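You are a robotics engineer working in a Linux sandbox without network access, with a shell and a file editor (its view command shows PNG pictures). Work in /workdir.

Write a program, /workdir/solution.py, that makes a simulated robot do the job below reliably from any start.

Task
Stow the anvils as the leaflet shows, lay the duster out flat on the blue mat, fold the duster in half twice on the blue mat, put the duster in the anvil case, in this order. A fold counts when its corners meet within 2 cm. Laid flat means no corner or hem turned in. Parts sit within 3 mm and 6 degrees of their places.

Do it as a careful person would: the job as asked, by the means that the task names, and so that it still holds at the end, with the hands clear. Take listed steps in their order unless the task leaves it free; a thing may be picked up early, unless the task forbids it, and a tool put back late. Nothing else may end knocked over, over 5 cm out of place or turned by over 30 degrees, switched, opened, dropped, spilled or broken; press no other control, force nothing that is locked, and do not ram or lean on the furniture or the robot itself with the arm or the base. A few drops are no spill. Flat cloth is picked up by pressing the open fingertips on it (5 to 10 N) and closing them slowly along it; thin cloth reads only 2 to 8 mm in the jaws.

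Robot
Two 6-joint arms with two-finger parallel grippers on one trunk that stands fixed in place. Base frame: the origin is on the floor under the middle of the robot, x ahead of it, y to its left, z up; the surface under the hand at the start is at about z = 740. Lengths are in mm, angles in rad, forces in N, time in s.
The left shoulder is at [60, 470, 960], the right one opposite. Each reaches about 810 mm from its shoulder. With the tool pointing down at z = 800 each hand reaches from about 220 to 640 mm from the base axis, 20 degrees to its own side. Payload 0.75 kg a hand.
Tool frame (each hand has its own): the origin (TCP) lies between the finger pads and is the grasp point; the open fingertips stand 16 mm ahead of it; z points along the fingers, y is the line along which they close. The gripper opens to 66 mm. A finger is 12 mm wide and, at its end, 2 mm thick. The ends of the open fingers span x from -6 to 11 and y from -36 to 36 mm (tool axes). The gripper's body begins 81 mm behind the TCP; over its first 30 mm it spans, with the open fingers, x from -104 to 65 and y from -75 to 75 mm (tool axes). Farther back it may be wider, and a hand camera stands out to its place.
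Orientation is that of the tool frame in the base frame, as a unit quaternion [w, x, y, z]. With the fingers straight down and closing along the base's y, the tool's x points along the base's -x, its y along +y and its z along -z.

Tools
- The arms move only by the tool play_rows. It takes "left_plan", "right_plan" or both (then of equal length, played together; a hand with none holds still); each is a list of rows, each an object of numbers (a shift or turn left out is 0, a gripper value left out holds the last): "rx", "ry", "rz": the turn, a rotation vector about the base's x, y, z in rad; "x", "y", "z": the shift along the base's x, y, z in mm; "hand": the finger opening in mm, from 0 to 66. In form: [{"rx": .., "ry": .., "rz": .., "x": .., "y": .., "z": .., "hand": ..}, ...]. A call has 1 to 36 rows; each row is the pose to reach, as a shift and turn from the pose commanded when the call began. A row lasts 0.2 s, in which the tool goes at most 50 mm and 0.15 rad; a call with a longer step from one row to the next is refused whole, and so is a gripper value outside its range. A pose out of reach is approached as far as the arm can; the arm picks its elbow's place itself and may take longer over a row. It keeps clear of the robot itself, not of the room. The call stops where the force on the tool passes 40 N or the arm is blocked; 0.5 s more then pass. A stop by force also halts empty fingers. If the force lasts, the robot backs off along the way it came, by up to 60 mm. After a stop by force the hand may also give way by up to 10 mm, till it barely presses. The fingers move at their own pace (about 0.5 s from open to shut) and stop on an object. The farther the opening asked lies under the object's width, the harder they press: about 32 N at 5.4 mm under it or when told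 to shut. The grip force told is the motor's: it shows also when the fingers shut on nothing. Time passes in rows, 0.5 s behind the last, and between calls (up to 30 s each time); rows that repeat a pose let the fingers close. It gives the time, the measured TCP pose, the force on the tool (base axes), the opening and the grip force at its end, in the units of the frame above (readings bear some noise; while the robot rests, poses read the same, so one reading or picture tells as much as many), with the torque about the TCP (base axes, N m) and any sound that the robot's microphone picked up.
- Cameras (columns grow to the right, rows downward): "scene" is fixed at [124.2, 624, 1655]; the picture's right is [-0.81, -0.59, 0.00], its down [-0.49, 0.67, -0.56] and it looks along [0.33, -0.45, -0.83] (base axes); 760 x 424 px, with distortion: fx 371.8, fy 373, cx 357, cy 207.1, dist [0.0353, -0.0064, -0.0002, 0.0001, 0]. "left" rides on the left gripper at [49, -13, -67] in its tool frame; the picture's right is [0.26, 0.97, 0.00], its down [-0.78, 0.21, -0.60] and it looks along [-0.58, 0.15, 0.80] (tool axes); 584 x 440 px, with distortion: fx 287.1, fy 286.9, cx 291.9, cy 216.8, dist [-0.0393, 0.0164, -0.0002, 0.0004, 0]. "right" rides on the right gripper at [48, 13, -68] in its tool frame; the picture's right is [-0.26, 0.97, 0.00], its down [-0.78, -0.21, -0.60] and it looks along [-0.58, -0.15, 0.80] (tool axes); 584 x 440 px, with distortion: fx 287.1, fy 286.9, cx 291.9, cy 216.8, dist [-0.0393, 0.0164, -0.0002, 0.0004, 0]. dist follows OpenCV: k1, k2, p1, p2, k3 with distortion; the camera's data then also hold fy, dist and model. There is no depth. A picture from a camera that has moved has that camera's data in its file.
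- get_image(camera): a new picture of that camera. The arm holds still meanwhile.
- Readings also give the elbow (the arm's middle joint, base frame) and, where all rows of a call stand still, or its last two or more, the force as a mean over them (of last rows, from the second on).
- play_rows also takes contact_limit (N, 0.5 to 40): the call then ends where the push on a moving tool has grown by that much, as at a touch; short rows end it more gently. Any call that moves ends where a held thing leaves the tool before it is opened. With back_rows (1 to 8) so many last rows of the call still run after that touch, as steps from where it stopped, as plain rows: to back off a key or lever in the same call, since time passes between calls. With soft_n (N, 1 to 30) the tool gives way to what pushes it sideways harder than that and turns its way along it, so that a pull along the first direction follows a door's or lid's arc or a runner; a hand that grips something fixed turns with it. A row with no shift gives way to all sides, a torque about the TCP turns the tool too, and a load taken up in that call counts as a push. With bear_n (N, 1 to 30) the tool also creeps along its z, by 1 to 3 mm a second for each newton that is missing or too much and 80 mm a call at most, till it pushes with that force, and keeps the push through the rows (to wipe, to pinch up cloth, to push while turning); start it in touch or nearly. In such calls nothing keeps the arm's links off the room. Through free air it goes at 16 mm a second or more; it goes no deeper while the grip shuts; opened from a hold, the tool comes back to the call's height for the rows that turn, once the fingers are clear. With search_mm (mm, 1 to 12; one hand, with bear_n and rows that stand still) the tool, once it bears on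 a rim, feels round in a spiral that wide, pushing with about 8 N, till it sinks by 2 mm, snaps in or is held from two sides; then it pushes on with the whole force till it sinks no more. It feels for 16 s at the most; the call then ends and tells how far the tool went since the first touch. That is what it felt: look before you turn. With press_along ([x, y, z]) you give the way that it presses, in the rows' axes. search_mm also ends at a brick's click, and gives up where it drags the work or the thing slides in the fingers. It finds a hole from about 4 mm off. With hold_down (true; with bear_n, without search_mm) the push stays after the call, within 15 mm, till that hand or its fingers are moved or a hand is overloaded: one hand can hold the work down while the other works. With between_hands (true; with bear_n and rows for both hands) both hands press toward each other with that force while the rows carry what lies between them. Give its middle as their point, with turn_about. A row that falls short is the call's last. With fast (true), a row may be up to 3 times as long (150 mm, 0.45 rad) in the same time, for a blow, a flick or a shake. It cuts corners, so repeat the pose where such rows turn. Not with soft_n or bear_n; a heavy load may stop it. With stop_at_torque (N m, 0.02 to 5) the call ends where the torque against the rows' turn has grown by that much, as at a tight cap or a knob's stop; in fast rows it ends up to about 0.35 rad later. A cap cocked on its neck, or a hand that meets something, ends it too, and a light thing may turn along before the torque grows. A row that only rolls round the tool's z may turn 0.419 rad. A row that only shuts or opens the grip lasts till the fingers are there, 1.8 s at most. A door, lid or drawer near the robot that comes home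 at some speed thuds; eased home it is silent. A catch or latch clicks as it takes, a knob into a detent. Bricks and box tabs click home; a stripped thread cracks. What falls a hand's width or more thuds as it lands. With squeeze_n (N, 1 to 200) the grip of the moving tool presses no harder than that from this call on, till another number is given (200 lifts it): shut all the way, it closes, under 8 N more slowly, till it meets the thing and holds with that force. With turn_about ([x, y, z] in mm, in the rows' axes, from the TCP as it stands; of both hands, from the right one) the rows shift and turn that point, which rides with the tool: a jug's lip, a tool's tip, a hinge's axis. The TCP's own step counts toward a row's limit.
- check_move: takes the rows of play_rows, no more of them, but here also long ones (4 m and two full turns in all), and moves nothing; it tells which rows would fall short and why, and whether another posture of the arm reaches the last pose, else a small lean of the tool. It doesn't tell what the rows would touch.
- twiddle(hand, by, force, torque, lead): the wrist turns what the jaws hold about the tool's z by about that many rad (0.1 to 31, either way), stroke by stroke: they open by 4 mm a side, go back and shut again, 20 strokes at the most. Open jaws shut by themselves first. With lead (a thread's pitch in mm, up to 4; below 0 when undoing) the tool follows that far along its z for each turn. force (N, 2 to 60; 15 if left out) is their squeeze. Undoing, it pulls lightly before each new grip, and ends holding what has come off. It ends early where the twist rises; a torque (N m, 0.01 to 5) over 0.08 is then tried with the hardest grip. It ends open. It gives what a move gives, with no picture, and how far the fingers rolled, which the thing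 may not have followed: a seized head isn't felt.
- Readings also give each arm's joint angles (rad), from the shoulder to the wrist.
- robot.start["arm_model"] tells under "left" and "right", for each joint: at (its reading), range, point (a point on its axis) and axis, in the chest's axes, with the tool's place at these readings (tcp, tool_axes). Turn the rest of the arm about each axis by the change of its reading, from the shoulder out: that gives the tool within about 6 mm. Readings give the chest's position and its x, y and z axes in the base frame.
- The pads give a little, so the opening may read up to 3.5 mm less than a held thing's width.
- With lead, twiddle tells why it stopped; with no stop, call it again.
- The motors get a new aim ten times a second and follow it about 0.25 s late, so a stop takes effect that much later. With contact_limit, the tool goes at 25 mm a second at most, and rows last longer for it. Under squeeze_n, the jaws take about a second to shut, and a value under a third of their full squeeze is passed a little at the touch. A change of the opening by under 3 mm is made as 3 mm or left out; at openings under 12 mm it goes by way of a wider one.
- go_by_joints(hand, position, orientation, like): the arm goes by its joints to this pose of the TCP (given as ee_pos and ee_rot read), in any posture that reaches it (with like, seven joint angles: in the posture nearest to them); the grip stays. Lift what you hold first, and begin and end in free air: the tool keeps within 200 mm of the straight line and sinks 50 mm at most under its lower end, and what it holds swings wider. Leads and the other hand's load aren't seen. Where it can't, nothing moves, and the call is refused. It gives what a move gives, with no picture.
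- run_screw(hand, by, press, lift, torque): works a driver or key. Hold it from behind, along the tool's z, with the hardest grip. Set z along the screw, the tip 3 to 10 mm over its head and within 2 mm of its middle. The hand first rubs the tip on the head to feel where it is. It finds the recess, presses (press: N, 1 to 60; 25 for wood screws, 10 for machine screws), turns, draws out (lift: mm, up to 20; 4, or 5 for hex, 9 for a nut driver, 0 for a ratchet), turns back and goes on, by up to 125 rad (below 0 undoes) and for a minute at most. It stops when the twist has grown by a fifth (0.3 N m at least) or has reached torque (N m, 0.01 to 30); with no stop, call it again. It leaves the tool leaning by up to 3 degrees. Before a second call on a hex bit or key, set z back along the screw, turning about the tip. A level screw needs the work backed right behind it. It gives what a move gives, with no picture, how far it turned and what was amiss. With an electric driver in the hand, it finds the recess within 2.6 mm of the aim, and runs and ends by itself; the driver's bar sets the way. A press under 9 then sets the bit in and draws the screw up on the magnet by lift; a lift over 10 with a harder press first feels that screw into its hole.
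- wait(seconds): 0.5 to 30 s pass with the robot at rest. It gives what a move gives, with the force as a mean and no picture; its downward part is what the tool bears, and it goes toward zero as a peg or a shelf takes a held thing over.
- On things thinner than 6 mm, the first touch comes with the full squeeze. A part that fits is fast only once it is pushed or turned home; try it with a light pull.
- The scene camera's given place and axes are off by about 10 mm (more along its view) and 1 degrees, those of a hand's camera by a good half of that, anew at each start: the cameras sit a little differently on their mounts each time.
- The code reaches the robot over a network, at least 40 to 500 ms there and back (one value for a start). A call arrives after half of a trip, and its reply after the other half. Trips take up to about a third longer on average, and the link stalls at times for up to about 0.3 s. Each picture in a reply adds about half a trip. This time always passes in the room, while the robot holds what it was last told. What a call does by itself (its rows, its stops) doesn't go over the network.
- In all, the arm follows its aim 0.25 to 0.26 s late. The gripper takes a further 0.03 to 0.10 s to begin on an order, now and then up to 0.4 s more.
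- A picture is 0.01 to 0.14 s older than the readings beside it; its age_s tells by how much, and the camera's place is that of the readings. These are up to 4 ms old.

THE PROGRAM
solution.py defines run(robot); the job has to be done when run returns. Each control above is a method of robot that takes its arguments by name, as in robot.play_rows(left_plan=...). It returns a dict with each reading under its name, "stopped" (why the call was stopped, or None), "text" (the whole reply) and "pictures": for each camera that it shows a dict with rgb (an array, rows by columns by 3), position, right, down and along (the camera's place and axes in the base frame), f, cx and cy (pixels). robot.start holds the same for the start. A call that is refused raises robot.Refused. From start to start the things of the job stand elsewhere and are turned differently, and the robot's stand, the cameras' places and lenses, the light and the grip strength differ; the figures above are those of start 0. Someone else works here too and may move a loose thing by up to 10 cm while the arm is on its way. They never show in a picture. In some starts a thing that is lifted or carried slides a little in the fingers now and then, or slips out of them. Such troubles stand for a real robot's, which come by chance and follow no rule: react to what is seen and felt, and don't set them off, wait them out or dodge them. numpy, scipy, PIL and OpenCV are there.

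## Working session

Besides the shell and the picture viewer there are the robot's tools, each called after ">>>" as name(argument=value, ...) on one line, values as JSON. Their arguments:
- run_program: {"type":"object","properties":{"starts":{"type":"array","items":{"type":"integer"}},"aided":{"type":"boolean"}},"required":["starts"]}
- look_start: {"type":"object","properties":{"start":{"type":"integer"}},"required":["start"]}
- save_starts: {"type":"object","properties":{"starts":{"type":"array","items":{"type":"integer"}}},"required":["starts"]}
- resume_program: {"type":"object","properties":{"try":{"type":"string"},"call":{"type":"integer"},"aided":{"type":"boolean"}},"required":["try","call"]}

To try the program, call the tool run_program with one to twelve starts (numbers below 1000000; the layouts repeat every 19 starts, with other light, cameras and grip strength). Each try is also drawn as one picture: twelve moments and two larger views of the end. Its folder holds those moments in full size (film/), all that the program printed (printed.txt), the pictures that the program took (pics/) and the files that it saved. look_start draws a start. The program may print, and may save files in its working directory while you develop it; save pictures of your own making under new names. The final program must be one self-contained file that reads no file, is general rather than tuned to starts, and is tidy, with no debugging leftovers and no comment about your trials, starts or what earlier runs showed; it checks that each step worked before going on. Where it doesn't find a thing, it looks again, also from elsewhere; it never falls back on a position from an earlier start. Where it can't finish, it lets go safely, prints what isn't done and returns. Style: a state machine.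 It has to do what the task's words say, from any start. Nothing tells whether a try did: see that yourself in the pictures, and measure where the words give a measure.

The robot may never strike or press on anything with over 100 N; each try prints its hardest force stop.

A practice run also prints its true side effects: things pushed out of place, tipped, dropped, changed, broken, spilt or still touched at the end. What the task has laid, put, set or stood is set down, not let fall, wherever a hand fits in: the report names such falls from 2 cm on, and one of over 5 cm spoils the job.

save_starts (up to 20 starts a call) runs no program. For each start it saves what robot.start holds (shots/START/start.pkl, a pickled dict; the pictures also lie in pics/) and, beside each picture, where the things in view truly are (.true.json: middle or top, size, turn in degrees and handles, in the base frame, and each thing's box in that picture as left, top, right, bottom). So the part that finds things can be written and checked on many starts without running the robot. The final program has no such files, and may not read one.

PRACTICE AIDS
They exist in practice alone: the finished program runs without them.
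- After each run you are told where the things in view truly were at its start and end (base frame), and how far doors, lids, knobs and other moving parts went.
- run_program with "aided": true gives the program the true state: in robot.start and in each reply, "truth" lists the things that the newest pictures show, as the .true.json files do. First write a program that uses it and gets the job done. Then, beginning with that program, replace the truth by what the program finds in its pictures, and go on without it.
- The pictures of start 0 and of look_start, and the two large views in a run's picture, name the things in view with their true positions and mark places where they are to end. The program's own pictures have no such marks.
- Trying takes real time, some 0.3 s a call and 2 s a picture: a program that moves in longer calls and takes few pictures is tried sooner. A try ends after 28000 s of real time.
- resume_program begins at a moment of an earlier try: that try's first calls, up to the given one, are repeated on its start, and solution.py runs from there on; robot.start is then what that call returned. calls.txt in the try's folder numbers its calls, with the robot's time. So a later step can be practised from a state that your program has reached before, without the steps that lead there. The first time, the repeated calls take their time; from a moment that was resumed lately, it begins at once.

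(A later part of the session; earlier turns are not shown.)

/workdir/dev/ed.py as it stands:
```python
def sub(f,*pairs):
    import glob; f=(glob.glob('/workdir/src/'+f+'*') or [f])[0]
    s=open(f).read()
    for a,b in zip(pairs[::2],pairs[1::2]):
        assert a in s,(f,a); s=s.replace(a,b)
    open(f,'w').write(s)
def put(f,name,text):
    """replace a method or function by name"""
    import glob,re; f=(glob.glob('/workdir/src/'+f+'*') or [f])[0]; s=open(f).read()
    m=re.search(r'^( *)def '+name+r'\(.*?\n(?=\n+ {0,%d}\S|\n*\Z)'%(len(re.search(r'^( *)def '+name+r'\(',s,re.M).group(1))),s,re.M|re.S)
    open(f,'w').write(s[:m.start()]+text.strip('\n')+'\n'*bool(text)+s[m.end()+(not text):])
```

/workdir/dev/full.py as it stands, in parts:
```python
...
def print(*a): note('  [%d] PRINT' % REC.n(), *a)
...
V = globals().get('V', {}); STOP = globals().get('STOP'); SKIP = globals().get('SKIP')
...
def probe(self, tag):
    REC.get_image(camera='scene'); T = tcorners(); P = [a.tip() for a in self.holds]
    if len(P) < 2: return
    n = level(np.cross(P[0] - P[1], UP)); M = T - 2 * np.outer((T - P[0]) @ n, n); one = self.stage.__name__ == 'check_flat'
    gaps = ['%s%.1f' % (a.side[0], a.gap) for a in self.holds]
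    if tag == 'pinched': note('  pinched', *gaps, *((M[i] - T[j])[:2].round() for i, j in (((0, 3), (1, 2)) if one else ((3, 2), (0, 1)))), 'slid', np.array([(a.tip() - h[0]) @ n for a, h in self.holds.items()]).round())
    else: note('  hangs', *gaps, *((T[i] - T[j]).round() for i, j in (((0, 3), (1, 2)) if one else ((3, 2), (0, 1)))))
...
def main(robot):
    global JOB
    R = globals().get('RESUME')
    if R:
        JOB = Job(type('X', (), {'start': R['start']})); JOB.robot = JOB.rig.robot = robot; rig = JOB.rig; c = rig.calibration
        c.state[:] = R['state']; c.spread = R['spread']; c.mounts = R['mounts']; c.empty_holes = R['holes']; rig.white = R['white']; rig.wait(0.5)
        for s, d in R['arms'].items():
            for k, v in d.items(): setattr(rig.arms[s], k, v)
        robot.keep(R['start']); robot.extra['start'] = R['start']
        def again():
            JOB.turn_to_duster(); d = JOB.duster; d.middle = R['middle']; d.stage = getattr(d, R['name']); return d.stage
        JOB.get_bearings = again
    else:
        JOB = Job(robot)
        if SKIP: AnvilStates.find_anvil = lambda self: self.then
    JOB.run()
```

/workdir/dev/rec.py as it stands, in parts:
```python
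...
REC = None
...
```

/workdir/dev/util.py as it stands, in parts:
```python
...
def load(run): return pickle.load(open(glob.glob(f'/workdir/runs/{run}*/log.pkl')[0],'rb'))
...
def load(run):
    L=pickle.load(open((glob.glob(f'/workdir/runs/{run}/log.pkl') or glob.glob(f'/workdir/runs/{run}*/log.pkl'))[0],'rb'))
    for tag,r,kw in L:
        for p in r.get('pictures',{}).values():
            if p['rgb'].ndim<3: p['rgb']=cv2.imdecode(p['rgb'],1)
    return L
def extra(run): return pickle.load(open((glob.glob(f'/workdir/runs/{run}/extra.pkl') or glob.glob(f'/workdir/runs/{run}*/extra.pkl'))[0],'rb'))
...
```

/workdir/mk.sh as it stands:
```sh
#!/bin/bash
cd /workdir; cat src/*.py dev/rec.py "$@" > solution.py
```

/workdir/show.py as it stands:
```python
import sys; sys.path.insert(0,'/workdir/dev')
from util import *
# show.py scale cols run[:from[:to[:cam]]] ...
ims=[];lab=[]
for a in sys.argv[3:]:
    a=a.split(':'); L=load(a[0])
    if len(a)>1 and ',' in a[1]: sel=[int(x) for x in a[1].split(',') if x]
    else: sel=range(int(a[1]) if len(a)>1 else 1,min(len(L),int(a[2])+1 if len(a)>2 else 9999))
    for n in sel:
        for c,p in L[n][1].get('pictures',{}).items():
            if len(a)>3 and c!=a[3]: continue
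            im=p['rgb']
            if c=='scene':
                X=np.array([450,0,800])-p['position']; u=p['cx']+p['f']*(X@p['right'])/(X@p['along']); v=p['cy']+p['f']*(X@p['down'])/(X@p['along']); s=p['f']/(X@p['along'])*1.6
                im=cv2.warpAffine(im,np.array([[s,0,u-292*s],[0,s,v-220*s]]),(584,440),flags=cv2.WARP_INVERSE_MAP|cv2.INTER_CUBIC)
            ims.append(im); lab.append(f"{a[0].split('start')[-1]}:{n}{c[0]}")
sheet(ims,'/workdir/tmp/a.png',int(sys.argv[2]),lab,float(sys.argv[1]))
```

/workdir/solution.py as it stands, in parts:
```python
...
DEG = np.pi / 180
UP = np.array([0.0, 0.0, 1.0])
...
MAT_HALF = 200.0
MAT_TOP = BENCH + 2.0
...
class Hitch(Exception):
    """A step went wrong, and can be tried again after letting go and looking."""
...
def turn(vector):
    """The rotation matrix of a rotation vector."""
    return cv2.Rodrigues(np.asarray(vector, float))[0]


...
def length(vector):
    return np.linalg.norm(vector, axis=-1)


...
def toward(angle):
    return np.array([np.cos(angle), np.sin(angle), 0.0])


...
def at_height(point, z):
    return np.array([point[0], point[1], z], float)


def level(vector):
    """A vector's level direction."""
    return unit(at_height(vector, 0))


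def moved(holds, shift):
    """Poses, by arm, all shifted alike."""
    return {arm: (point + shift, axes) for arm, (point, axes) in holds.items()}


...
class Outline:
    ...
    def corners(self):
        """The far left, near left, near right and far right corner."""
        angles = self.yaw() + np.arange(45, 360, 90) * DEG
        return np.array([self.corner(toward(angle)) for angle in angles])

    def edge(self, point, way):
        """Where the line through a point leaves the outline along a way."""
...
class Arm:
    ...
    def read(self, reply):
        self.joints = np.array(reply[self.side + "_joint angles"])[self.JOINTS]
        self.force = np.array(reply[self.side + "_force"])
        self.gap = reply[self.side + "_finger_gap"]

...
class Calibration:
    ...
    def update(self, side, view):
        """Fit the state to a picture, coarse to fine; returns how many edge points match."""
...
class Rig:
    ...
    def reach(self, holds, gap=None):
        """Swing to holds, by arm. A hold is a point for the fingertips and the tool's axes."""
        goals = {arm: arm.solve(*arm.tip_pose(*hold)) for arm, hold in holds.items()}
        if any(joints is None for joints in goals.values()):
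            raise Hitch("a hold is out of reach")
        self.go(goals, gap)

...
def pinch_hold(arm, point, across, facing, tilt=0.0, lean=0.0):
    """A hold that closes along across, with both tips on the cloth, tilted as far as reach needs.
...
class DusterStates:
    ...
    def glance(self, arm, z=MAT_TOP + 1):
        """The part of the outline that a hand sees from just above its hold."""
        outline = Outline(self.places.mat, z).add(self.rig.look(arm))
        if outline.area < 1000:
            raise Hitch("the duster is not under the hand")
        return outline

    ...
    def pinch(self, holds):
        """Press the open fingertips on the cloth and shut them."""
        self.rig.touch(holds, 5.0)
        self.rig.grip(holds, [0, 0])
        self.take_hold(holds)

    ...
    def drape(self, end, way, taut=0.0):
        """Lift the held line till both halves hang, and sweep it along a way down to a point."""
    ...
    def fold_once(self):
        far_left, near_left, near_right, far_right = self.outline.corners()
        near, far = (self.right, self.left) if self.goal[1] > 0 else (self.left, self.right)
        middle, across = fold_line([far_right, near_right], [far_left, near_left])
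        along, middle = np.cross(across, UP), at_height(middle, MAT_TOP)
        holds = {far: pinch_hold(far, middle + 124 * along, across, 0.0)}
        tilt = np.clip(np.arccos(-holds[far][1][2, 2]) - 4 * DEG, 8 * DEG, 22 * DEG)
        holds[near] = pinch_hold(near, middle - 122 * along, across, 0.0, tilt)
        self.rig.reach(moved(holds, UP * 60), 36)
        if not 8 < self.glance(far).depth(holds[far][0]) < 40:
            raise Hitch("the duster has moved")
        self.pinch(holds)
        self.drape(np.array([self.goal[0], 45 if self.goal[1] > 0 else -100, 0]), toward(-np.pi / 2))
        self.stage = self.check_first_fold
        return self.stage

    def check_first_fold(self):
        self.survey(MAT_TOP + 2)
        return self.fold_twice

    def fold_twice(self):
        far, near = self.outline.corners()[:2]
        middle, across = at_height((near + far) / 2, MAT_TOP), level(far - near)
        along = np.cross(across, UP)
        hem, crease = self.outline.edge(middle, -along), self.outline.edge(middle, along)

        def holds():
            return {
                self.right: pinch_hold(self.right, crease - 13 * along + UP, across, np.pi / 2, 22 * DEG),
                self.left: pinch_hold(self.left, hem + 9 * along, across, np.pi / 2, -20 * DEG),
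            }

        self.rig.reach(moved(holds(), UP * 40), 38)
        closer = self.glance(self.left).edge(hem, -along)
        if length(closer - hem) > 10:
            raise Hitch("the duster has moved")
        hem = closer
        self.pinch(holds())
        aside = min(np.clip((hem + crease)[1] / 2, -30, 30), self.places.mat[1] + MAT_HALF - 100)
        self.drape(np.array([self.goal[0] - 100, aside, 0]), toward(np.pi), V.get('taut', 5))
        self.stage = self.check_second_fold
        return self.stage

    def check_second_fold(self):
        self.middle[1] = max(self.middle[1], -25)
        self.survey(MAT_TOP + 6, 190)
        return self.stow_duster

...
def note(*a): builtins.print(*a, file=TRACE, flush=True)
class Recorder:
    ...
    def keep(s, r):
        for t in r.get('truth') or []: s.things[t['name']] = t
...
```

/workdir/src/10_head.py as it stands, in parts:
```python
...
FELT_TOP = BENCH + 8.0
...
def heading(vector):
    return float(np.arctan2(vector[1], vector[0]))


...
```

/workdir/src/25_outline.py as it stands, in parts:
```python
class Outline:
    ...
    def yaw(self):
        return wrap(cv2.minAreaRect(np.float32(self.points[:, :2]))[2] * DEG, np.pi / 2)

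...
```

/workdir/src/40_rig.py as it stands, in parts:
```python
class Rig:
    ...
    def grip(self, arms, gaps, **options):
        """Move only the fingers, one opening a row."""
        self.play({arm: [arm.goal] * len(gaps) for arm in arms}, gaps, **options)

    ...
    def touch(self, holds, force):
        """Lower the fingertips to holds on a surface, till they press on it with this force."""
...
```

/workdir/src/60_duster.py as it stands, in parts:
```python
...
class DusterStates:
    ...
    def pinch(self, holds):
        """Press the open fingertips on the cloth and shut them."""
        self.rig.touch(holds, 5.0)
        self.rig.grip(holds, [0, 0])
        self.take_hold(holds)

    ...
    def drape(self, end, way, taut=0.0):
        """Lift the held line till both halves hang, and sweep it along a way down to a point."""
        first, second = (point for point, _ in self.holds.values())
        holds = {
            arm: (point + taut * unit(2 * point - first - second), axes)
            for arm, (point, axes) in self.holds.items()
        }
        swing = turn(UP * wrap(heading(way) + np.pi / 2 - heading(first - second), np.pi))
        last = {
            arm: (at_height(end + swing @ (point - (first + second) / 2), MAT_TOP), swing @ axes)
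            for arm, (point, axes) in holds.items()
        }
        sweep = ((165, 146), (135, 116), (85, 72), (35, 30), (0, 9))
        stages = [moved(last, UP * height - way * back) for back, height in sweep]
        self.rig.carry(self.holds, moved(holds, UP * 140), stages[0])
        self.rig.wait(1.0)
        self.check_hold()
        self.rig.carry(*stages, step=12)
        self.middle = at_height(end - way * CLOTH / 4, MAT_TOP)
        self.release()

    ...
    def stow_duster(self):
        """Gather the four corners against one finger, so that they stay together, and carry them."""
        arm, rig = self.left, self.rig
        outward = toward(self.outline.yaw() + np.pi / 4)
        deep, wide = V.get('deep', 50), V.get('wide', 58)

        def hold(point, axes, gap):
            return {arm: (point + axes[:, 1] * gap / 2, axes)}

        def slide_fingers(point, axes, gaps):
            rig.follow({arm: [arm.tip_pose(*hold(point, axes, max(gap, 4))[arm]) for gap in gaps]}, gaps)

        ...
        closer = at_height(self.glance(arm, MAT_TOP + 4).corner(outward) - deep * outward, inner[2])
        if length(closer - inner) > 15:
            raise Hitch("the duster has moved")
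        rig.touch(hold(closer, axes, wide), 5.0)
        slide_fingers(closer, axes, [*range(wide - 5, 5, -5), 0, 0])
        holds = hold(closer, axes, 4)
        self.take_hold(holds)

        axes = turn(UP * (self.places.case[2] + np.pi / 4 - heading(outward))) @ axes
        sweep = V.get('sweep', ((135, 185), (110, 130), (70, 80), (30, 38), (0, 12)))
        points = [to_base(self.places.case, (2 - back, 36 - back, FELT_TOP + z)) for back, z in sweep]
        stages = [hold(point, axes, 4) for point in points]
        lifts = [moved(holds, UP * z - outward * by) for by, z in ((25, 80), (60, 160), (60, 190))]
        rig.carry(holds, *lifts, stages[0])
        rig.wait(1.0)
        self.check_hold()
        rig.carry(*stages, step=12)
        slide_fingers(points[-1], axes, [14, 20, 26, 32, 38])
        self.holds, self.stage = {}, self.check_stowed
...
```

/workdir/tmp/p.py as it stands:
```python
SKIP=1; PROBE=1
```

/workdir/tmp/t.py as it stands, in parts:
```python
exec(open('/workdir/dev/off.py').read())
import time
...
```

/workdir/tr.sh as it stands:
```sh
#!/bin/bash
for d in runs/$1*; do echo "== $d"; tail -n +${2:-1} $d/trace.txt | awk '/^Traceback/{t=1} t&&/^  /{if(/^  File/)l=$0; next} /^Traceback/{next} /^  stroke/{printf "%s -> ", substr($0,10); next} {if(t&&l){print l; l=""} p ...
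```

```bash
cd /workdir && ./tr.sh 037 | grep -v stroke | cut -c1-170 | head -70; python top.py 330 1.1 4 037_start0:first,second,stowed 037_start13:first,second,stowed 037_start2:first,second,stowed 037_start5:first,second,stowed; python - <<'E'
import sys; sys.path.insert(0,'dev')
from util import *
L=load('037_start0')
for t in L[-2][1].get('truth',[]) or L[0][1]['truth']:
    if t['name']=='duster': print(t)
E
```

```text
== runs/037_start0
9 flat [282 280 284 284] 77.6 [479 -245] -18 top 0 
r [-122 122] 70@162 c16 -> 20 flat [283 281 284 281] 77.3 [438 -212] -10 top 0 
l [-0 122] 200@80 c14 -> 29 flat [284 279 284 275] 76.2 [469 -28] -10 top 1 
l [121 121] 60@81 c9 -> 39 flat [279 278 284 281] 76.0 [490 5] -2 top 2 
l [-122 121] 80@137 c7 -> 47 flat [282 279 283 281] 76.6 [436 58] 0 top 0 
l [30 121] 10@84 c3 -> 55 flat [281 278 283 280] 76.6 [436 59] 0 top 1 
l [30 122] 10@84 c4 -> 63 flat [281 280 282 279] 76.6 [437 60] -0 top 1 
l [30 122] 10@85 c3 -> 71 flat [282 279 283 279] 76.5 [437 60] 0 top 1 
l [46 121] 10@84 c4 -> 79 flat [280 279 283 278] 76.4 [438 61] 0 top 1 
l [30 122] 10@85 c4 -> 87 flat [283 280 282 279] 76.4 [437 62] 0 top 1 
 pinched l2.0 r2.3 [-1 9] [1 -4] slid [3 -2]
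 hangs l2.0 r2.3 [-4 -2 -5] [-3 -6 1]
107 first_fold [139 282 143 283] 37.9 [441 35] -0 D-A [-5 -9] C-B [-3 -3] 
 pinched r4.3 l3.5 [-1 11] [6 13] slid [0 -3]
 hangs r3.9 l2.0 [-25 17 3] [-24 23 -3]
125 second_fold [141 146 133 134] 19.0 [400 31] -3 DCB-A [-3 -4 0] [7 -24 1] [9 -21 0] MAX 25 
140 stowed [141 141 136 130] 19.1 [505 350] -1 DCB-A [-2 -18 0] [52 -32 0] [54 -27 0] MAX 61 
== runs/037_start1
9 flat [231 279 211 277] 62.1 [486 -356] 1 top 1 
 [16] PRINT Hitch in lift_corner: a corner of the duster is hidden
16 let_go check_flat
16 flat [229 280 212 278] 62.1 [487 -355] 0 top 1 
 [22] PRINT Hitch in lift_corner: a corner of the duster is hidden
22 let_go check_flat
22 flat [229 281 212 278] 61.9 [486 -355] 1 top 1 
 [28] PRINT Hitch in lift_corner: a corner of the duster is hidden
 [28] PRINT Stopped: a corner of the duster is hidden.
== runs/037_start10
9 flat [283 279 284 280] 77.3 [518 -274] 7 top 0 
r [-121 122] 120@116 c14 -> 18 flat [282 280 284 281] 77.1 [441 -202] -8 top 0 
l [15 121] 130@82 c11 -> 29 flat [282 280 283 273] 76.2 [463 -84] -4 top 2 
l [106 122] 50@86 c9 -> 41 flat [281 276 281 280] 76.0 [475 -58] 2 top 2 
l [-30 122] 30@94 c9 -> 51 flat [281 279 283 275] 76.2 [471 -36] 2 top 0 
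r [-121 -76] 30@-178 c9 -> 60 flat [278 278 282 280] 76.3 [462 -39] -1 top 1 
r [-121 -106] 30@-144 c8 -> 68 flat [281 279 282 279] 76.2 [445 -52] -2 top 1 
r [-122 -106] 10@-145 c7 -> 76 flat [281 278 283 281] 76.2 [442 -53] -2 top 1 
r [-121 -121] 10@-139 c6 -> 84 flat [280 281 283 279] 76.3 [443 -54] -1 top 1 
r [-121 -106] 10@-145 c6 -> 92 flat [280 279 283 281] 76.3 [443 -54] -2 top 1 
r [-121 -106] 10@-145 c6 -> 100 flat [282 278 283 281] 76.1 [440 -56] -2 top 1 
r [-121 -121] 10@-151 c7 -> 108 flat [283 278 282 280] 76.1 [438 -56] -2 top 1 
 pinched r2.2 l2.5 [-1 9] [-0 -2] slid [-0 -0]
 [121] play_rows ['left hand out of reach,approached as far as the arm can: row 6 (row 6: the arm would meet the other arm; short by 13.0 mm and 0.0 r
 [121] PRINT Hitch in fold_once: a move fell short
121 let_go check_flat
 [124] PRINT Stopped: the step check_flat doesn't succeed.
== runs/037_start13
9 flat [178 280 275 302] 63.3 [536 -388] -20 top 1 
r [-132 132] 50@76 c61 -> 18 flat [193 280 285 300] 71.5 [523 -365] -30 top 0 
r [-122 91] 140@151 c43 -> 28 flat [281 279 282 281] 77.3 [426 -319] -20 top 0 
r [121 121] 30@71 c24 -> 39 flat [282 277 284 281] 76.9 [444 -310] -16 top 3 
r [15 122] 110@82 c14 -> 47 flat [283 277 282 277] 76.3 [480 -222] -9 top 0 
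r [-122 122] 60@166 c10 -> 55 flat [281 279 284 284] 77.0 [448 -201] -4 top 0 
l [0 121] 120@87 c7 -> 64 flat [282 279 284 273] 76.0 [451 -90] -3 top 1 
l [-122 122] 30@159 c6 -> 74 flat [283 278 282 280] 76.4 [435 -74] -1 top 0 
 pinched r4.4 l2.9 [-3 7] [-2 -1] slid [-2 1]
 hangs r2.1 l2.7 [-5 -15 -6] [-0 -4 1]
94 first_fold [140 284 144 283] 38.1 [441 -104] -1 D-A [-6 -9] C-B [-3 -2] 
 pinched r3.4 l4.0 [-1 12] [4 13] slid [-1 -1]
 hangs r3.1 l1.9 [-32 13 2] [-34 14 -2]
111 second_fold [137 137 133 132] 18.0 [398 -27] -0 DCB-A [-2 -4 -1] [6 -21 0] [6 -18 -1] MAX 22 
126 stowed [134 148 124 139] 18.3 [504 250] 1 DCB-A [-3 -12 -2] [-1 -21 1] [7 -16 -2] MAX 21 
== runs/037_start18
9 flat [210 279 284 289] 72.0 [453 -321] -27 top 0 
r [-106 122] 40@106 c23 -> 18 flat [266 281 285 264] 76.5 [442 -307] -29 top 0 
r [15 122] 80@68 c19 -> 28 flat [283 278 275 281] 75.4 [492 -260] -21 top 9 
r [-122 121] 90@161 c12 -> 38 flat [281 279 283 282] 77.0 [440 -219] -10 top 0 
l [-0 122] 130@75 c9 -> 47 flat [282 279 282 274] 75.9 [457 -114] -10 top 3 
l [76 122] 30@86 c7 -> 58 flat [279 271 280 278] 74.8 [460 -102] -5 top 11 
l [106 122] 10@85 c7 -> 68 flat [282 269 281 280] 74.8 [460 -101] -4 top 12 
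{'name': 'duster', 'centre': [497.0, 351.0, 758.0], 'corners': [[433.0, 406.0, 773.0], [438.0, 279.0, 758.0], [570.0, 282.0, 749.0], [570.0, 420.0, 759.0]], 'top_z': 781.0, 'own_corners': [[516.0, 296.0, 749.0], [570.0, 282.0, 749.0], [572.0, 287.0, 749.0], [518.0, 314.0, 749.0]], 'lies_open': 0.27}
```

View /workdir/tmp/a.png

```text
The path /workdir/tmp/a.png does not exist. Please provide a valid path.
```

```bash
cd /workdir && ls tmp | head -20; python top.py 330 1.1 6 037_start0:first,second,stowed 037_start13:first,second,stowed 037_start2:first,second,stowed 037_start5:first,second,stowed; ls -la tmp/a.png; cat dev/util.py
```

```text
b.png
col.py
ev.sh
f1.py
fing.py
lag.py
lay.py
o1
o2
ov0.png
ov12.png
ov16.png
ov4.png
ov8.png
overview.py
p.py
pnp.pkl
pnp.py
post.py
q.py
-rw-r--r-- 1 agent agent 1890771 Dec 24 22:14 tmp/a.png
import pickle,cv2,numpy as np,glob,json,sys
def load(run): return pickle.load(open(glob.glob(f'/workdir/runs/{run}*/log.pkl')[0],'rb'))
def pics(log,cam=None):
    out=[]
    for tag,r,cmd in log:
        for c,p in r.get('pictures',{}).items():
            if cam in(None,c): out.append((tag,c,p,r))
    return out
def sheet(ims,name,cols=3,labels=None,scale=1):
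    ims=[cv2.resize(np.ascontiguousarray(i),None,fx=scale,fy=scale,interpolation=cv2.INTER_CUBIC if scale>1 else cv2.INTER_AREA) for i in ims]
    h=max(i.shape[0] for i in ims); w=max(i.shape[1] for i in ims)
    rows=(len(ims)+cols-1)//cols
    S=np.zeros((rows*h,cols*w,3),np.uint8)
    for k,i in enumerate(ims):
        if i.ndim==2: i=np.dstack([i]*3)
        y,x=k//cols*h,k%cols*w
        S[y:y+i.shape[0],x:x+i.shape[1]]=i[:,:,::-1]
        cv2.putText(S,str(labels[k] if labels else k),(x+5,y+18),0,0.55,(255,0,255),2)
    cv2.imwrite(name,S)
def load(run):
    L=pickle.load(open((glob.glob(f'/workdir/runs/{run}/log.pkl') or glob.glob(f'/workdir/runs/{run}*/log.pkl'))[0],'rb'))
    for tag,r,kw in L:
        for p in r.get('pictures',{}).values():
            if p['rgb'].ndim<3: p['rgb']=cv2.imdecode(p['rgb'],1)
    return L
def extra(run): return pickle.load(open((glob.glob(f'/workdir/runs/{run}/extra.pkl') or glob.glob(f'/workdir/runs/{run}*/extra.pkl'))[0],'rb'))
def source(g):
    exec(''.join(open(f).read() for f in sorted(glob.glob('/workdir/src/*.py'))),g)
    np.set_printoptions(precision=1,suppress=True,linewidth=200)
    def view_of(L,X,n):
        x=X[n]; v=g['View'](L[n][1]['pictures'][x['side']],x['white']); v.place,v.axes,v.tool=x['place'],x['axes'],x['tool']; v.fingers=g['finger_mask'](v,x['gap']); v.mat=x['state'][40:43]; v.case=x['state'][43:]
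        T={}
        for t,r,k in L[:n+1]:
            for o in r.get('truth') or []: T[o['name']]=o
        v.truth=T; v.mine=lambda p: g['to_base'](v.mat,np.array(p,float)-[*T['blue mat']['top'][:2],0])
        return v
    g['view_of']=view_of

import os
if os.path.exists('/workdir/tmp/a.png'): os.remove('/workdir/tmp/a.png')
```

View /workdir/tmp/a.png

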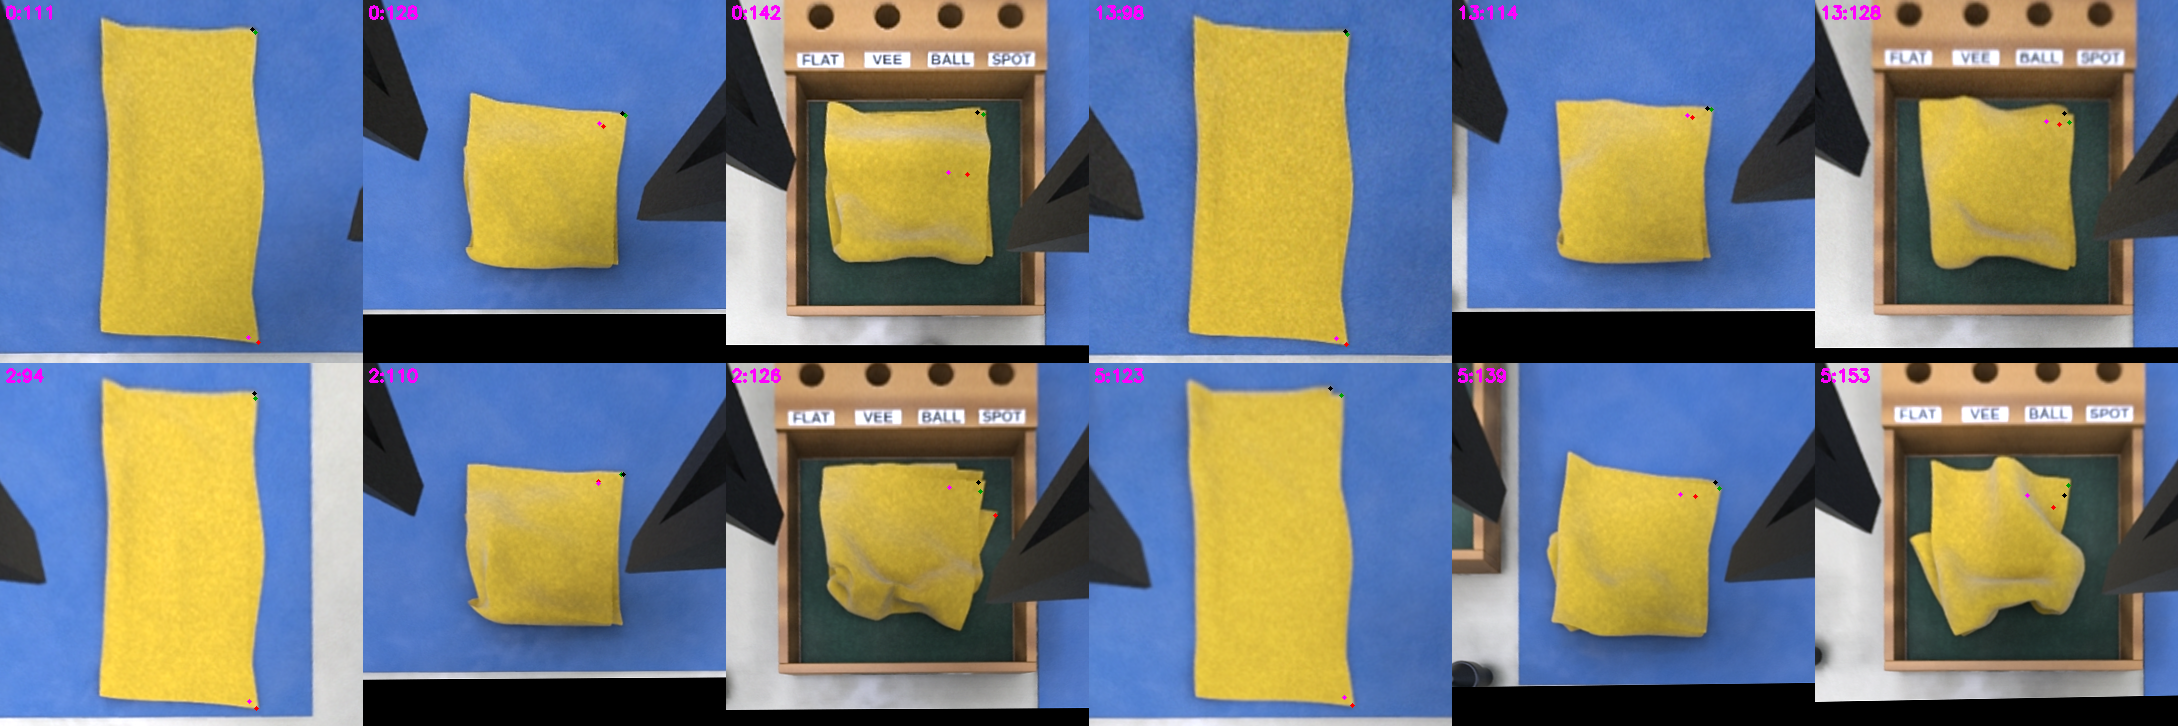

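```bash
cd /workdir && cat > dev/res.py <<'E'
import sys,base64,zlib; sys.path.insert(0,'/workdir/dev')
from util import *
# res.py state run...   : resume data for the last visit of a state in each run, keyed by clock
out={}
for run in sys.argv[2:]:
  for d in sorted(glob.glob(f'/workdir/runs/{run}' if 'start' in run else f'/workdir/runs/{run}*')):
    d=d.split('/')[-1]; L=load(d); X=extra(d)
    for name in sys.argv[1].split(','):
        keys=[k for k in X if isinstance(k,str) and k.startswith('check_'+name)]
        for k in (keys if '@' in name or name=='flat' else keys[-1:]):
            r=dict(X[k]); st=dict(X.get('start') or L[0][1]); st.pop('pictures',None); r['start']=st
            n=int(k.split('@')[1]); m=n
            while 'clock' not in L[m][1]: m-=1
            T={}
            for t,rr,kk in L[:n+1]:
                for o in rr.get('truth') or []: T[o['name']]=o
            r['things']=T; r['joints']=np.r_[L[m][1]['left_joint angles'],L[m][1]['right_joint angles'],L[m][1]['clock']/1000]
            out[d,n]=r; print(d,k,end='; ')
open('/workdir/tmp/resume.py','w').write('\nimport base64, zlib\nRESUMES = pickle.loads(zlib.decompress(base64.b64decode(%r)))\n'%base64.b64encode(zlib.compress(pickle.dumps(out))))
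E
python - <<'E'
s=open('/workdir/dev/full.py').read()
s=s.replace("""    R = globals().get('RESUME')
    if R:
""","""    R = globals().get('RESUMES')
    if R:
        now = np.r_[robot.start['left_joint angles'], robot.start['right_joint angles'], robot.start['clock'] / 1000]
        key = min(R, key=lambda k: length(R[k]['joints'] - now)); R = R[key]; note(key, V)
""").replace("robot.keep(R['start']);","robot.keep(R['start']); robot.things.update(R['things']);")
open('/workdir/dev/full.py','w').write(s)
E
cat dev/ed.py
python - <<'E'
import sys; sys.path.insert(0,'/workdir/dev')
from ed import *
sub('60',"self.drape(np.array([self.goal[0], 45 if self.goal[1] > 0 else -100, 0]), toward(-np.pi / 2))","self.drape(np.array([self.goal[0], 95 if self.goal[1] > 0 else -45, 0]), toward(np.pi / 2))")
put('60','fold_twice','''    def fold_twice(self):
        far, near = self.outline.corners()[:2]
        middle, across = at_height((near + far) / 2, MAT_TOP), level(far - near)
        middle = middle + V.get('shift', 0) * across
        along = turn(UP * V.get('skew', 0) * DEG) @ np.cross(across, UP)
        hem, crease = self.outline.edge(middle, along), self.outline.edge(middle, -along)

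        def holds():
            return {
                self.right: pinch_hold(self.right, hem - V.get('hem', 9) * along, across, np.pi / 2, 22 * DEG),
                self.left: pinch_hold(self.left, crease + V.get('crease', 13) * along + UP, across, np.pi / 2, -20 * DEG),
            }

        self.rig.reach(moved(holds(), UP * 40), V.get('gap', 38))
        closer = self.glance(self.right).edge(hem, along)
        if length(closer - hem) > 10:
            raise Hitch("the duster has moved")
        hem = closer
        self.pinch(holds())
        aside = min(np.clip((hem + crease)[1] / 2, -10, 50), self.places.mat[1] + MAT_HALF - 90)
        if V.get('out', 1):
            self.drape(np.array([V.get('end', 465), aside, 0]), toward(0), V.get('taut', 0))
        else:
            self.drape(np.array([self.goal[0] - 100, aside, 0]), toward(np.pi), V.get('taut', 0))
        self.stage = self.check_second_fold
        return self.stage
''')
E
python dev/res.py first 037
cat > x.sh <<'E'
#!/bin/bash
# x.sh "V dict args" [STOP]
cd /workdir; echo "PROBE=1; V=dict($1); STOP='check_$2'" > tmp/p.py; ./mk.sh tmp/resume.py tmp/p.py dev/full.py
E
chmod +x x.sh; ./x.sh "skew=0,taut=0" second_fold; sed -n '/def fold_twice/,/def check_second/p' runs/037_start0/solution.py 2>/dev/null | head -30; ls runs/037_start0
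```

```text
def sub(f,*pairs):
    import glob; f=(glob.glob('/workdir/src/'+f+'*') or [f])[0]
    s=open(f).read()
    for a,b in zip(pairs[::2],pairs[1::2]):
        assert a in s,(f,a); s=s.replace(a,b)
    open(f,'w').write(s)
def put(f,name,text):
    """replace a method or function by name"""
    import glob,re; f=(glob.glob('/workdir/src/'+f+'*') or [f])[0]; s=open(f).read()
    m=re.search(r'^( *)def '+name+r'\(.*?\n(?=\n+ {0,%d}\S|\n*\Z)'%(len(re.search(r'^( *)def '+name+r'\(',s,re.M).group(1))),s,re.M|re.S)
    open(f,'w').write(s[:m.start()]+text.strip('\n')+'\n'*bool(text)+s[m.end()+(not text):])
037_start0 check_first_fold@107; 037_start13 check_first_fold@94; 037_start2 check_first_fold@90; 037_start5 check_first_fold@120;     def fold_twice(self):
        _, _, near, far = self.outline.corners()
        middle, across = at_height((near + far) / 2, MAT_TOP), level(far - near)
        along = np.cross(UP, across)
        hem, crease = self.outline.edge(middle, -along), self.outline.edge(middle, along)

        def holds():
            return {
                self.right: pinch_hold(self.right, hem + 9 * along, across, np.pi / 2, 22 * DEG),
                self.left: pinch_hold(self.left, crease - 13 * along + UP, across, np.pi / 2, -20 * DEG),
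            }

        self.rig.reach(moved(holds(), UP * 40), 38)
        closer = self.glance(self.right).edge(hem, -along)
        if length(closer - hem) > 10:
            raise Hitch("the duster has moved")
        hem = closer
        self.pinch(holds())
        aside = min(np.clip((hem + crease)[1] / 2, -30, 30), self.places.mat[1] + MAT_HALF - 100)
        self.drape(np.array([self.goal[0] - 100, aside, 0]), toward(np.pi))
        self.stage = self.check_second_fold
        return self.stage

    def check_second_fold(self):
calls.txt
extra.pkl
film
film.png
log.pkl
pics
printed.txt
solution.py
trace.txt
```

```bash
cd /workdir && python - <<'E'
import sys; sys.path.insert(0,'/workdir/dev')
from ed import *
sub('60','''        far, near = self.outline.corners()[:2]
        middle, across = at_height((near + far) / 2, MAT_TOP), level(far - near)
        middle = middle + V''','''        far_left, near_left, near, far = self.outline.corners()
        middle, across = at_height((near + far) / 2, MAT_TOP), level(far_left - near_left)
        middle = middle + V''')
E
./x.sh "skew=0,taut=0" second_fold; python -c "import ast;ast.parse(open('solution.py').read())"; grep -n "V.get" src/60_duster.py | wc -l
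```

```text
11
```

>>> resume_program(try="037_start0", call=107, aided=true)

```text
start 0: the program ran to its end; ended at 292 s after 36 calls; force stops 0; side effects: none; picture: runs/039_start0/film.png
truly, at the start (base frame, mm): flat anvil middle [343.0, 333.0, 760.0], turned -102.0 degrees; vee anvil middle [315.0, 492.0, 763.0], turned 25.0 degrees; ball anvil middle [454.0, 553.0, 765.0], turned -93.0 degrees; spot anvil middle [284.0, 243.0, 767.0], turned -85.0 degrees; duster middle [484.0, -240.0, 741.0], its own corners [[300.0, -336.0, 741.0], [569.0, -420.0, 742.0], [658.0, -151.0, 743.0], [390.0, -67.0, 743.0]], 100% lying open; blue mat top [485.0, 25.0, 742.0], turned -90.0 degrees; anvil case top [488.0, 345.0, 748.0], turned -90.0 degrees; anvil case middle [525.0, 345.0, 760.0], turned -90.0 degrees
truly, at the end (base frame, mm): flat anvil middle [343.0, 333.0, 760.0], turned -102.0 degrees; vee anvil middle [315.0, 492.0, 763.0], turned 25.0 degrees; ball anvil middle [454.0, 553.0, 765.0], turned -93.0 degrees; spot anvil middle [284.0, 243.0, 767.0], turned -85.0 degrees; duster middle [421.0, 30.0, 750.0], its own corners [[350.0, -44.0, 745.0], [381.0, -41.0, 743.0], [353.0, -39.0, 743.0], [353.0, -35.0, 745.0]], 26% lying open; blue mat top [485.0, 25.0, 742.0], turned -90.0 degrees; anvil case top [488.0, 345.0, 748.0], turned -90.0 degrees; anvil case middle [525.0, 345.0, 760.0], turned -90.0 degrees
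```

```bash
cd /workdir && ./tr.sh 039
```

```text
== runs/039_start0
('037_start0',107) {'skew': 0,'taut': 0}
1 first_fold [139 282 142 283] [324 307] 37.9 [441 35] -1 D-A [-5 -9] C-B [-3 -3] 
 [12] PRINT Hitch in fold_twice: the fingers hold no cloth
12 let_go check_first_fold
15 first_fold [141 268 143 256] [308 287] 35.0 [446 29] -2 D-A [-5 -8] C-B [-1 -3] 
 pinched r3.9 l2.0 [9 13] [12 10] slid [3 -1]
 hangs r3.9 l2.0 [-27 5 -3] [-32 6 -7]
32 second_fold [134 125 141 148] [192 194] 19.4 [425 30] 2 DCB-A [-3 -9 0] [28 -6 -2] [0 -4 -2] MAX 31 
```

```bash
cd /workdir && cat calls.py; python calls.py 039_start0 5 30; python show.py 0.7 4 039_start0:5:36
```

```text
import sys,pickle,glob,numpy as np
np.set_printoptions(precision=0,suppress=True)
L=pickle.load(open(glob.glob(f'/workdir/runs/{sys.argv[1]}/log.pkl')[0],'rb'))
for n in range(int(sys.argv[2]),int(sys.argv[3])+1):
    t,x,k=L[n]
    if 'right_ee_pos' not in x: continue
    S=[s[:-5] for s in k if 'plan' in s]
    print(n,t[:4],'%.0f'%x['clock'],*[f"{s[0]}{len(k[s+'_plan'])} {np.array(x[s+'_ee_pos']).round().astype(int)} F{np.array(x[s+'_force']).round().astype(int)} g{x[s+'_finger_gap']:.1f}" for s in S], x.get('sound') or '')
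6 play 239 r21 [439 -35 803] F[-7 -7  4] g37.8 l21 [433  96 795] F[ 1 -2  3] g37.8 
8 play 241 r6 [438 -35 765] F[-6 -6  5] g37.8 l6 [434  97 758] F[-8  7  5] g37.8 
9 play 242 r1 [439 -35 764] F[-8 -7  6] g37.8 l1 [435  96 757] F[-5  5  8] g37.8 
10 play 242 r1 [439 -35 764] F[-8 -8  9] g37.8 
11 play 243 l1 [435  96 757] F[-8  8 12] g37.8 
12 play 244 r2 [438 -34 764] F[-6 -6  8] g3.5 l2 [436  94 758] F[-6  5  8] g0.0 
13 play 246 r3 [438 -34 772] F[ 8 10 -6] g3.5 l3 [437  94 765] F[10 -7 -7] g0.0 
14 play 246 r1 [438 -34 773] F[12 11 -5] g39.8 l1 [437  95 765] F[ 9 -8 -6] g40.2 
15 play 248 r6 [437 -34 833] F[ 1  2 -6] g39.8 l6 [436  95 826] F[ 1 -2 -6] g40.2 
16 play 252 r13 [ 320 -300 1045] F[7 5 2] g65.5 
17 play 256 l20 [ 323   38 1073] F[ 0  1 -4] g65.9 
19 play 261 r20 [438 -34 802] F[-9 -8  2] g37.8 l20 [436  95 792] F[ 2 -1  2] g37.8 
21 play 263 r6 [438 -33 765] F[-6 -5  3] g37.8 l6 [437  95 757] F[-11   8   8] g37.8 
22 play 264 r1 [438 -32 764] F[0 0 4] g37.8 
23 play 265 r1 [438 -33 764] F[-7 -5  7] g37.4 l1 [437  95 757] F[-10   8  11] g37.4 
24 play 266 r1 [438 -32 764] F[-1  0  9] g37.8 
25 play 267 r2 [435 -29 764] F[-2 -1 10] g3.9 l2 [439  94 757] F[-3  5  8] g2.0 
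27 play 271 r16 [301 -32 907] F[ 8 11 -2] g3.9 l16 [297  94 900] F[ 7 -9 -2] g2.0 
28 wait 273 
30 play 278 r20 [466 -30 772] F[-12  -9   4] g3.9 l20 [462  93 766] F[-10   7   5] g2.0 
```

View /workdir/tmp/a.png

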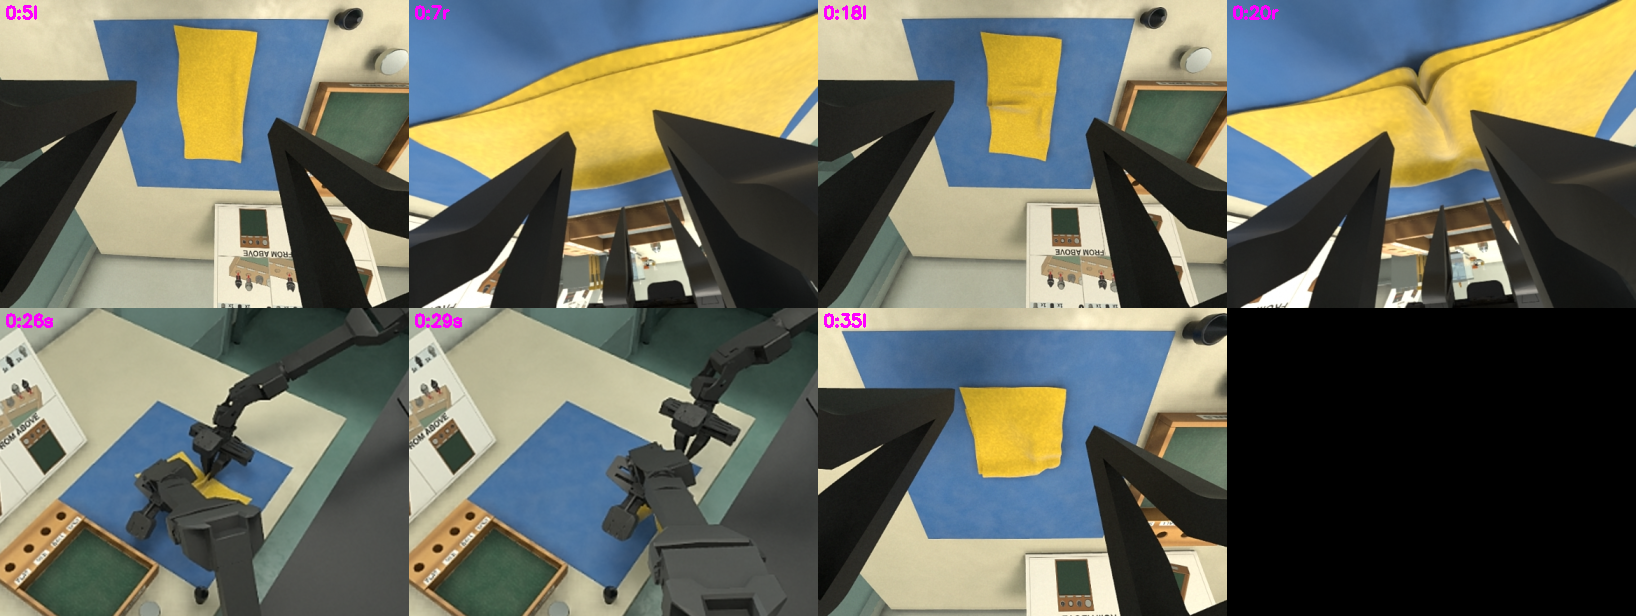

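```bash
cd /workdir && python - <<'E'
import sys; sys.path.insert(0,'/workdir/dev')
from ed import *
sub('60',"across, np.pi / 2, 22 * DEG),\n                self.left","across, np.pi / 2, V.get('rt', 27) * DEG),\n                self.left",
"across, np.pi / 2, -20 * DEG)","across, -np.sign(V.get('lt', 29)) * np.pi / 2, V.get('lt', 29) * DEG)",
"sweep = ((165, 146), (135, 116), (85, 72), (35, 30), (0, 9))","sweep = V.get('sweep2', ((165, 146), (135, 116), (85, 72), (35, 30), (0, 9)))",
"""        self.rig.touch(holds, 5.0)
        self.rig.grip(holds, [0, 0])""","""        self.rig.touch(holds, V.get('force', 5.0))
        self.rig.grip(holds, V.get('shut', [0, 0]))""")
E
./x.sh "end=495,sweep2=((215,140),(135,106),(85,68),(35,28),(0,9))" second_fold
```

```text
(no output)
```

>>> resume_program(try="037_start0", call=107, aided=true)

```text
start 0: the program ran to its end; ended at 277 s after 23 calls; force stops 0; side effects: none; picture: runs/040_start0/film.png
truly, at the start (base frame, mm): flat anvil middle [343.0, 333.0, 760.0], turned -102.0 degrees; vee anvil middle [315.0, 492.0, 763.0], turned 25.0 degrees; ball anvil middle [454.0, 553.0, 765.0], turned -93.0 degrees; spot anvil middle [284.0, 243.0, 767.0], turned -85.0 degrees; duster middle [484.0, -240.0, 741.0], its own corners [[300.0, -336.0, 741.0], [569.0, -420.0, 742.0], [658.0, -151.0, 743.0], [390.0, -67.0, 743.0]], 100% lying open; blue mat top [485.0, 25.0, 742.0], turned -90.0 degrees; anvil case top [488.0, 345.0, 748.0], turned -90.0 degrees; anvil case middle [525.0, 345.0, 760.0], turned -90.0 degrees
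truly, at the end (base frame, mm): flat anvil middle [343.0, 333.0, 760.0], turned -102.0 degrees; vee anvil middle [315.0, 492.0, 763.0], turned 25.0 degrees; ball anvil middle [454.0, 553.0, 765.0], turned -93.0 degrees; spot anvil middle [284.0, 243.0, 767.0], turned -85.0 degrees; duster middle [435.0, 33.0, 748.0], its own corners [[364.0, -40.0, 744.0], [381.0, -33.0, 743.0], [370.0, -33.0, 743.0], [367.0, -34.0, 744.0]], 25% lying open; blue mat top [485.0, 25.0, 742.0], turned -90.0 degrees; anvil case top [488.0, 345.0, 748.0], turned -90.0 degrees; anvil case middle [525.0, 345.0, 760.0], turned -90.0 degrees
```

```bash
cd /workdir && ./tr.sh 040 3; python show.py 0.7 5 040_start0:6:36
```

```text
== runs/040_start0
 pinched r3.5 l3.1 [-4 -4] [1 -12] slid [1 -2]
 hangs r3.1 l2.3 [-22 -1 1] [-24 -5 -5]
19 second_fold [140 124 144 145] [196 195] 19.0 [439 32] 0 DCB-A [-3 -6 0] [14 1 -1] [3 1 -1] MAX 18 
```

View /workdir/tmp/a.png

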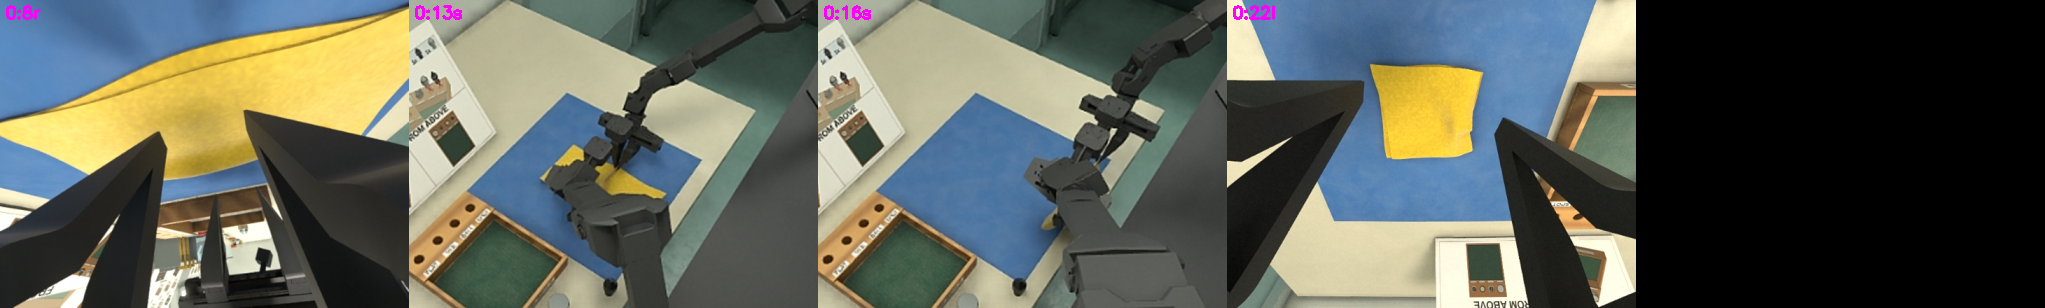

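```bash
cd /workdir && python - <<'E'
import sys; sys.path.insert(0,'/workdir/dev')
from ed import *
sub('60',"V.get('sweep2', ((165, 146), (135, 116), (85, 72), (35, 30), (0, 9)))","V.get('sweep2', ((215, 140), (135, 106), (85, 68), (35, 28), (0, 9))) if way[0] > 0.5 else V.get('sweep1', ((165, 146), (135, 116), (85, 72), (35, 30), (0, 9)))",
"V.get('end', 465)","V.get('end', 495)",
"outward = toward(self.outline.yaw() + np.pi / 4)","outward = -toward(self.outline.yaw() + np.pi / 4)",
"np.pi / 4 - heading(outward)))","np.pi / 4 - heading(-outward)))",
"(2 - back, 36 - back, FELT_TOP + z)","(back - 74, back - 38, FELT_TOP + z)")
s=open('/workdir/dev/full.py').read()
s=s.replace("    if len(P) < 2: return\n","    if len(P) < 2:\n        REC.get_image(camera='left'); return note('  ' + tag, '%.1f' % self.left.gap, *(T - P[0]).round())\n")
open('/workdir/dev/full.py','w').write(s)
E
./x.sh "" stowed
```

```text
(no output)
```

>>> resume_program(try="037_start0", call=107, aided=true)

```text
start 0: the program ran to its end; ended at 337 s after 54 calls; force stops 0; side effects: none; picture: runs/041_start0/film.png
truly, at the start (base frame, mm): flat anvil middle [343.0, 333.0, 760.0], turned -102.0 degrees; vee anvil middle [315.0, 492.0, 763.0], turned 25.0 degrees; ball anvil middle [454.0, 553.0, 765.0], turned -93.0 degrees; spot anvil middle [284.0, 243.0, 767.0], turned -85.0 degrees; duster middle [484.0, -240.0, 741.0], its own corners [[300.0, -336.0, 741.0], [569.0, -420.0, 742.0], [658.0, -151.0, 743.0], [390.0, -67.0, 743.0]], 100% lying open; blue mat top [485.0, 25.0, 742.0], turned -90.0 degrees; anvil case top [488.0, 345.0, 748.0], turned -90.0 degrees; anvil case middle [525.0, 345.0, 760.0], turned -90.0 degrees
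truly, at the end (base frame, mm): flat anvil middle [343.0, 333.0, 760.0], turned -102.0 degrees; vee anvil middle [315.0, 492.0, 763.0], turned 25.0 degrees; ball anvil middle [454.0, 553.0, 765.0], turned -93.0 degrees; spot anvil middle [284.0, 243.0, 767.0], turned -85.0 degrees; duster middle [438.0, 21.0, 747.0], its own corners [[377.0, -71.0, 743.0], [400.0, -41.0, 743.0], [380.0, -45.0, 743.0], [374.0, -59.0, 743.0]], 29% lying open; blue mat top [485.0, 25.0, 742.0], turned -90.0 degrees; anvil case top [488.0, 345.0, 748.0], turned -90.0 degrees; anvil case middle [525.0, 345.0, 760.0], turned -90.0 degrees
```

```bash
cd /workdir && ./tr.sh 041 3; python show.py 0.6 4 041_start0:20:56
```

```text
== runs/041_start0
 [12] PRINT Hitch in fold_twice: the fingers hold no cloth
12 let_go check_first_fold
15 first_fold [140 260 143 255] [304 283] 34.3 [445 33] -2 D-A [-6 -5] C-B [-1 -4] 
 pinched r4.3 l3.1 [1 -2] [6 -4] slid [-0 -2]
 hangs r4.3 l3.1 [-14 2 -1] [-17 2 -7]
33 second_fold [142 137 136 144] [198 197] 19.3 [454 33] 2 DCB-A [-2 -8 -1] [16 -9 -1] [3 -1 -1] MAX 18 
 [41] PRINT Hitch in stow_duster: the fingers hold no cloth
41 let_go check_second_fold
43 second_fold [141 131 150 140] [201 196] 19.5 [446 21] 4 DCB-A [1 -9 -1] [23 7 -1] [3 3 -1] MAX 27 
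 [53] PRINT Hitch in stow_duster: the fingers hold no cloth
 [53] PRINT Stopped: the fingers hold no cloth.
```

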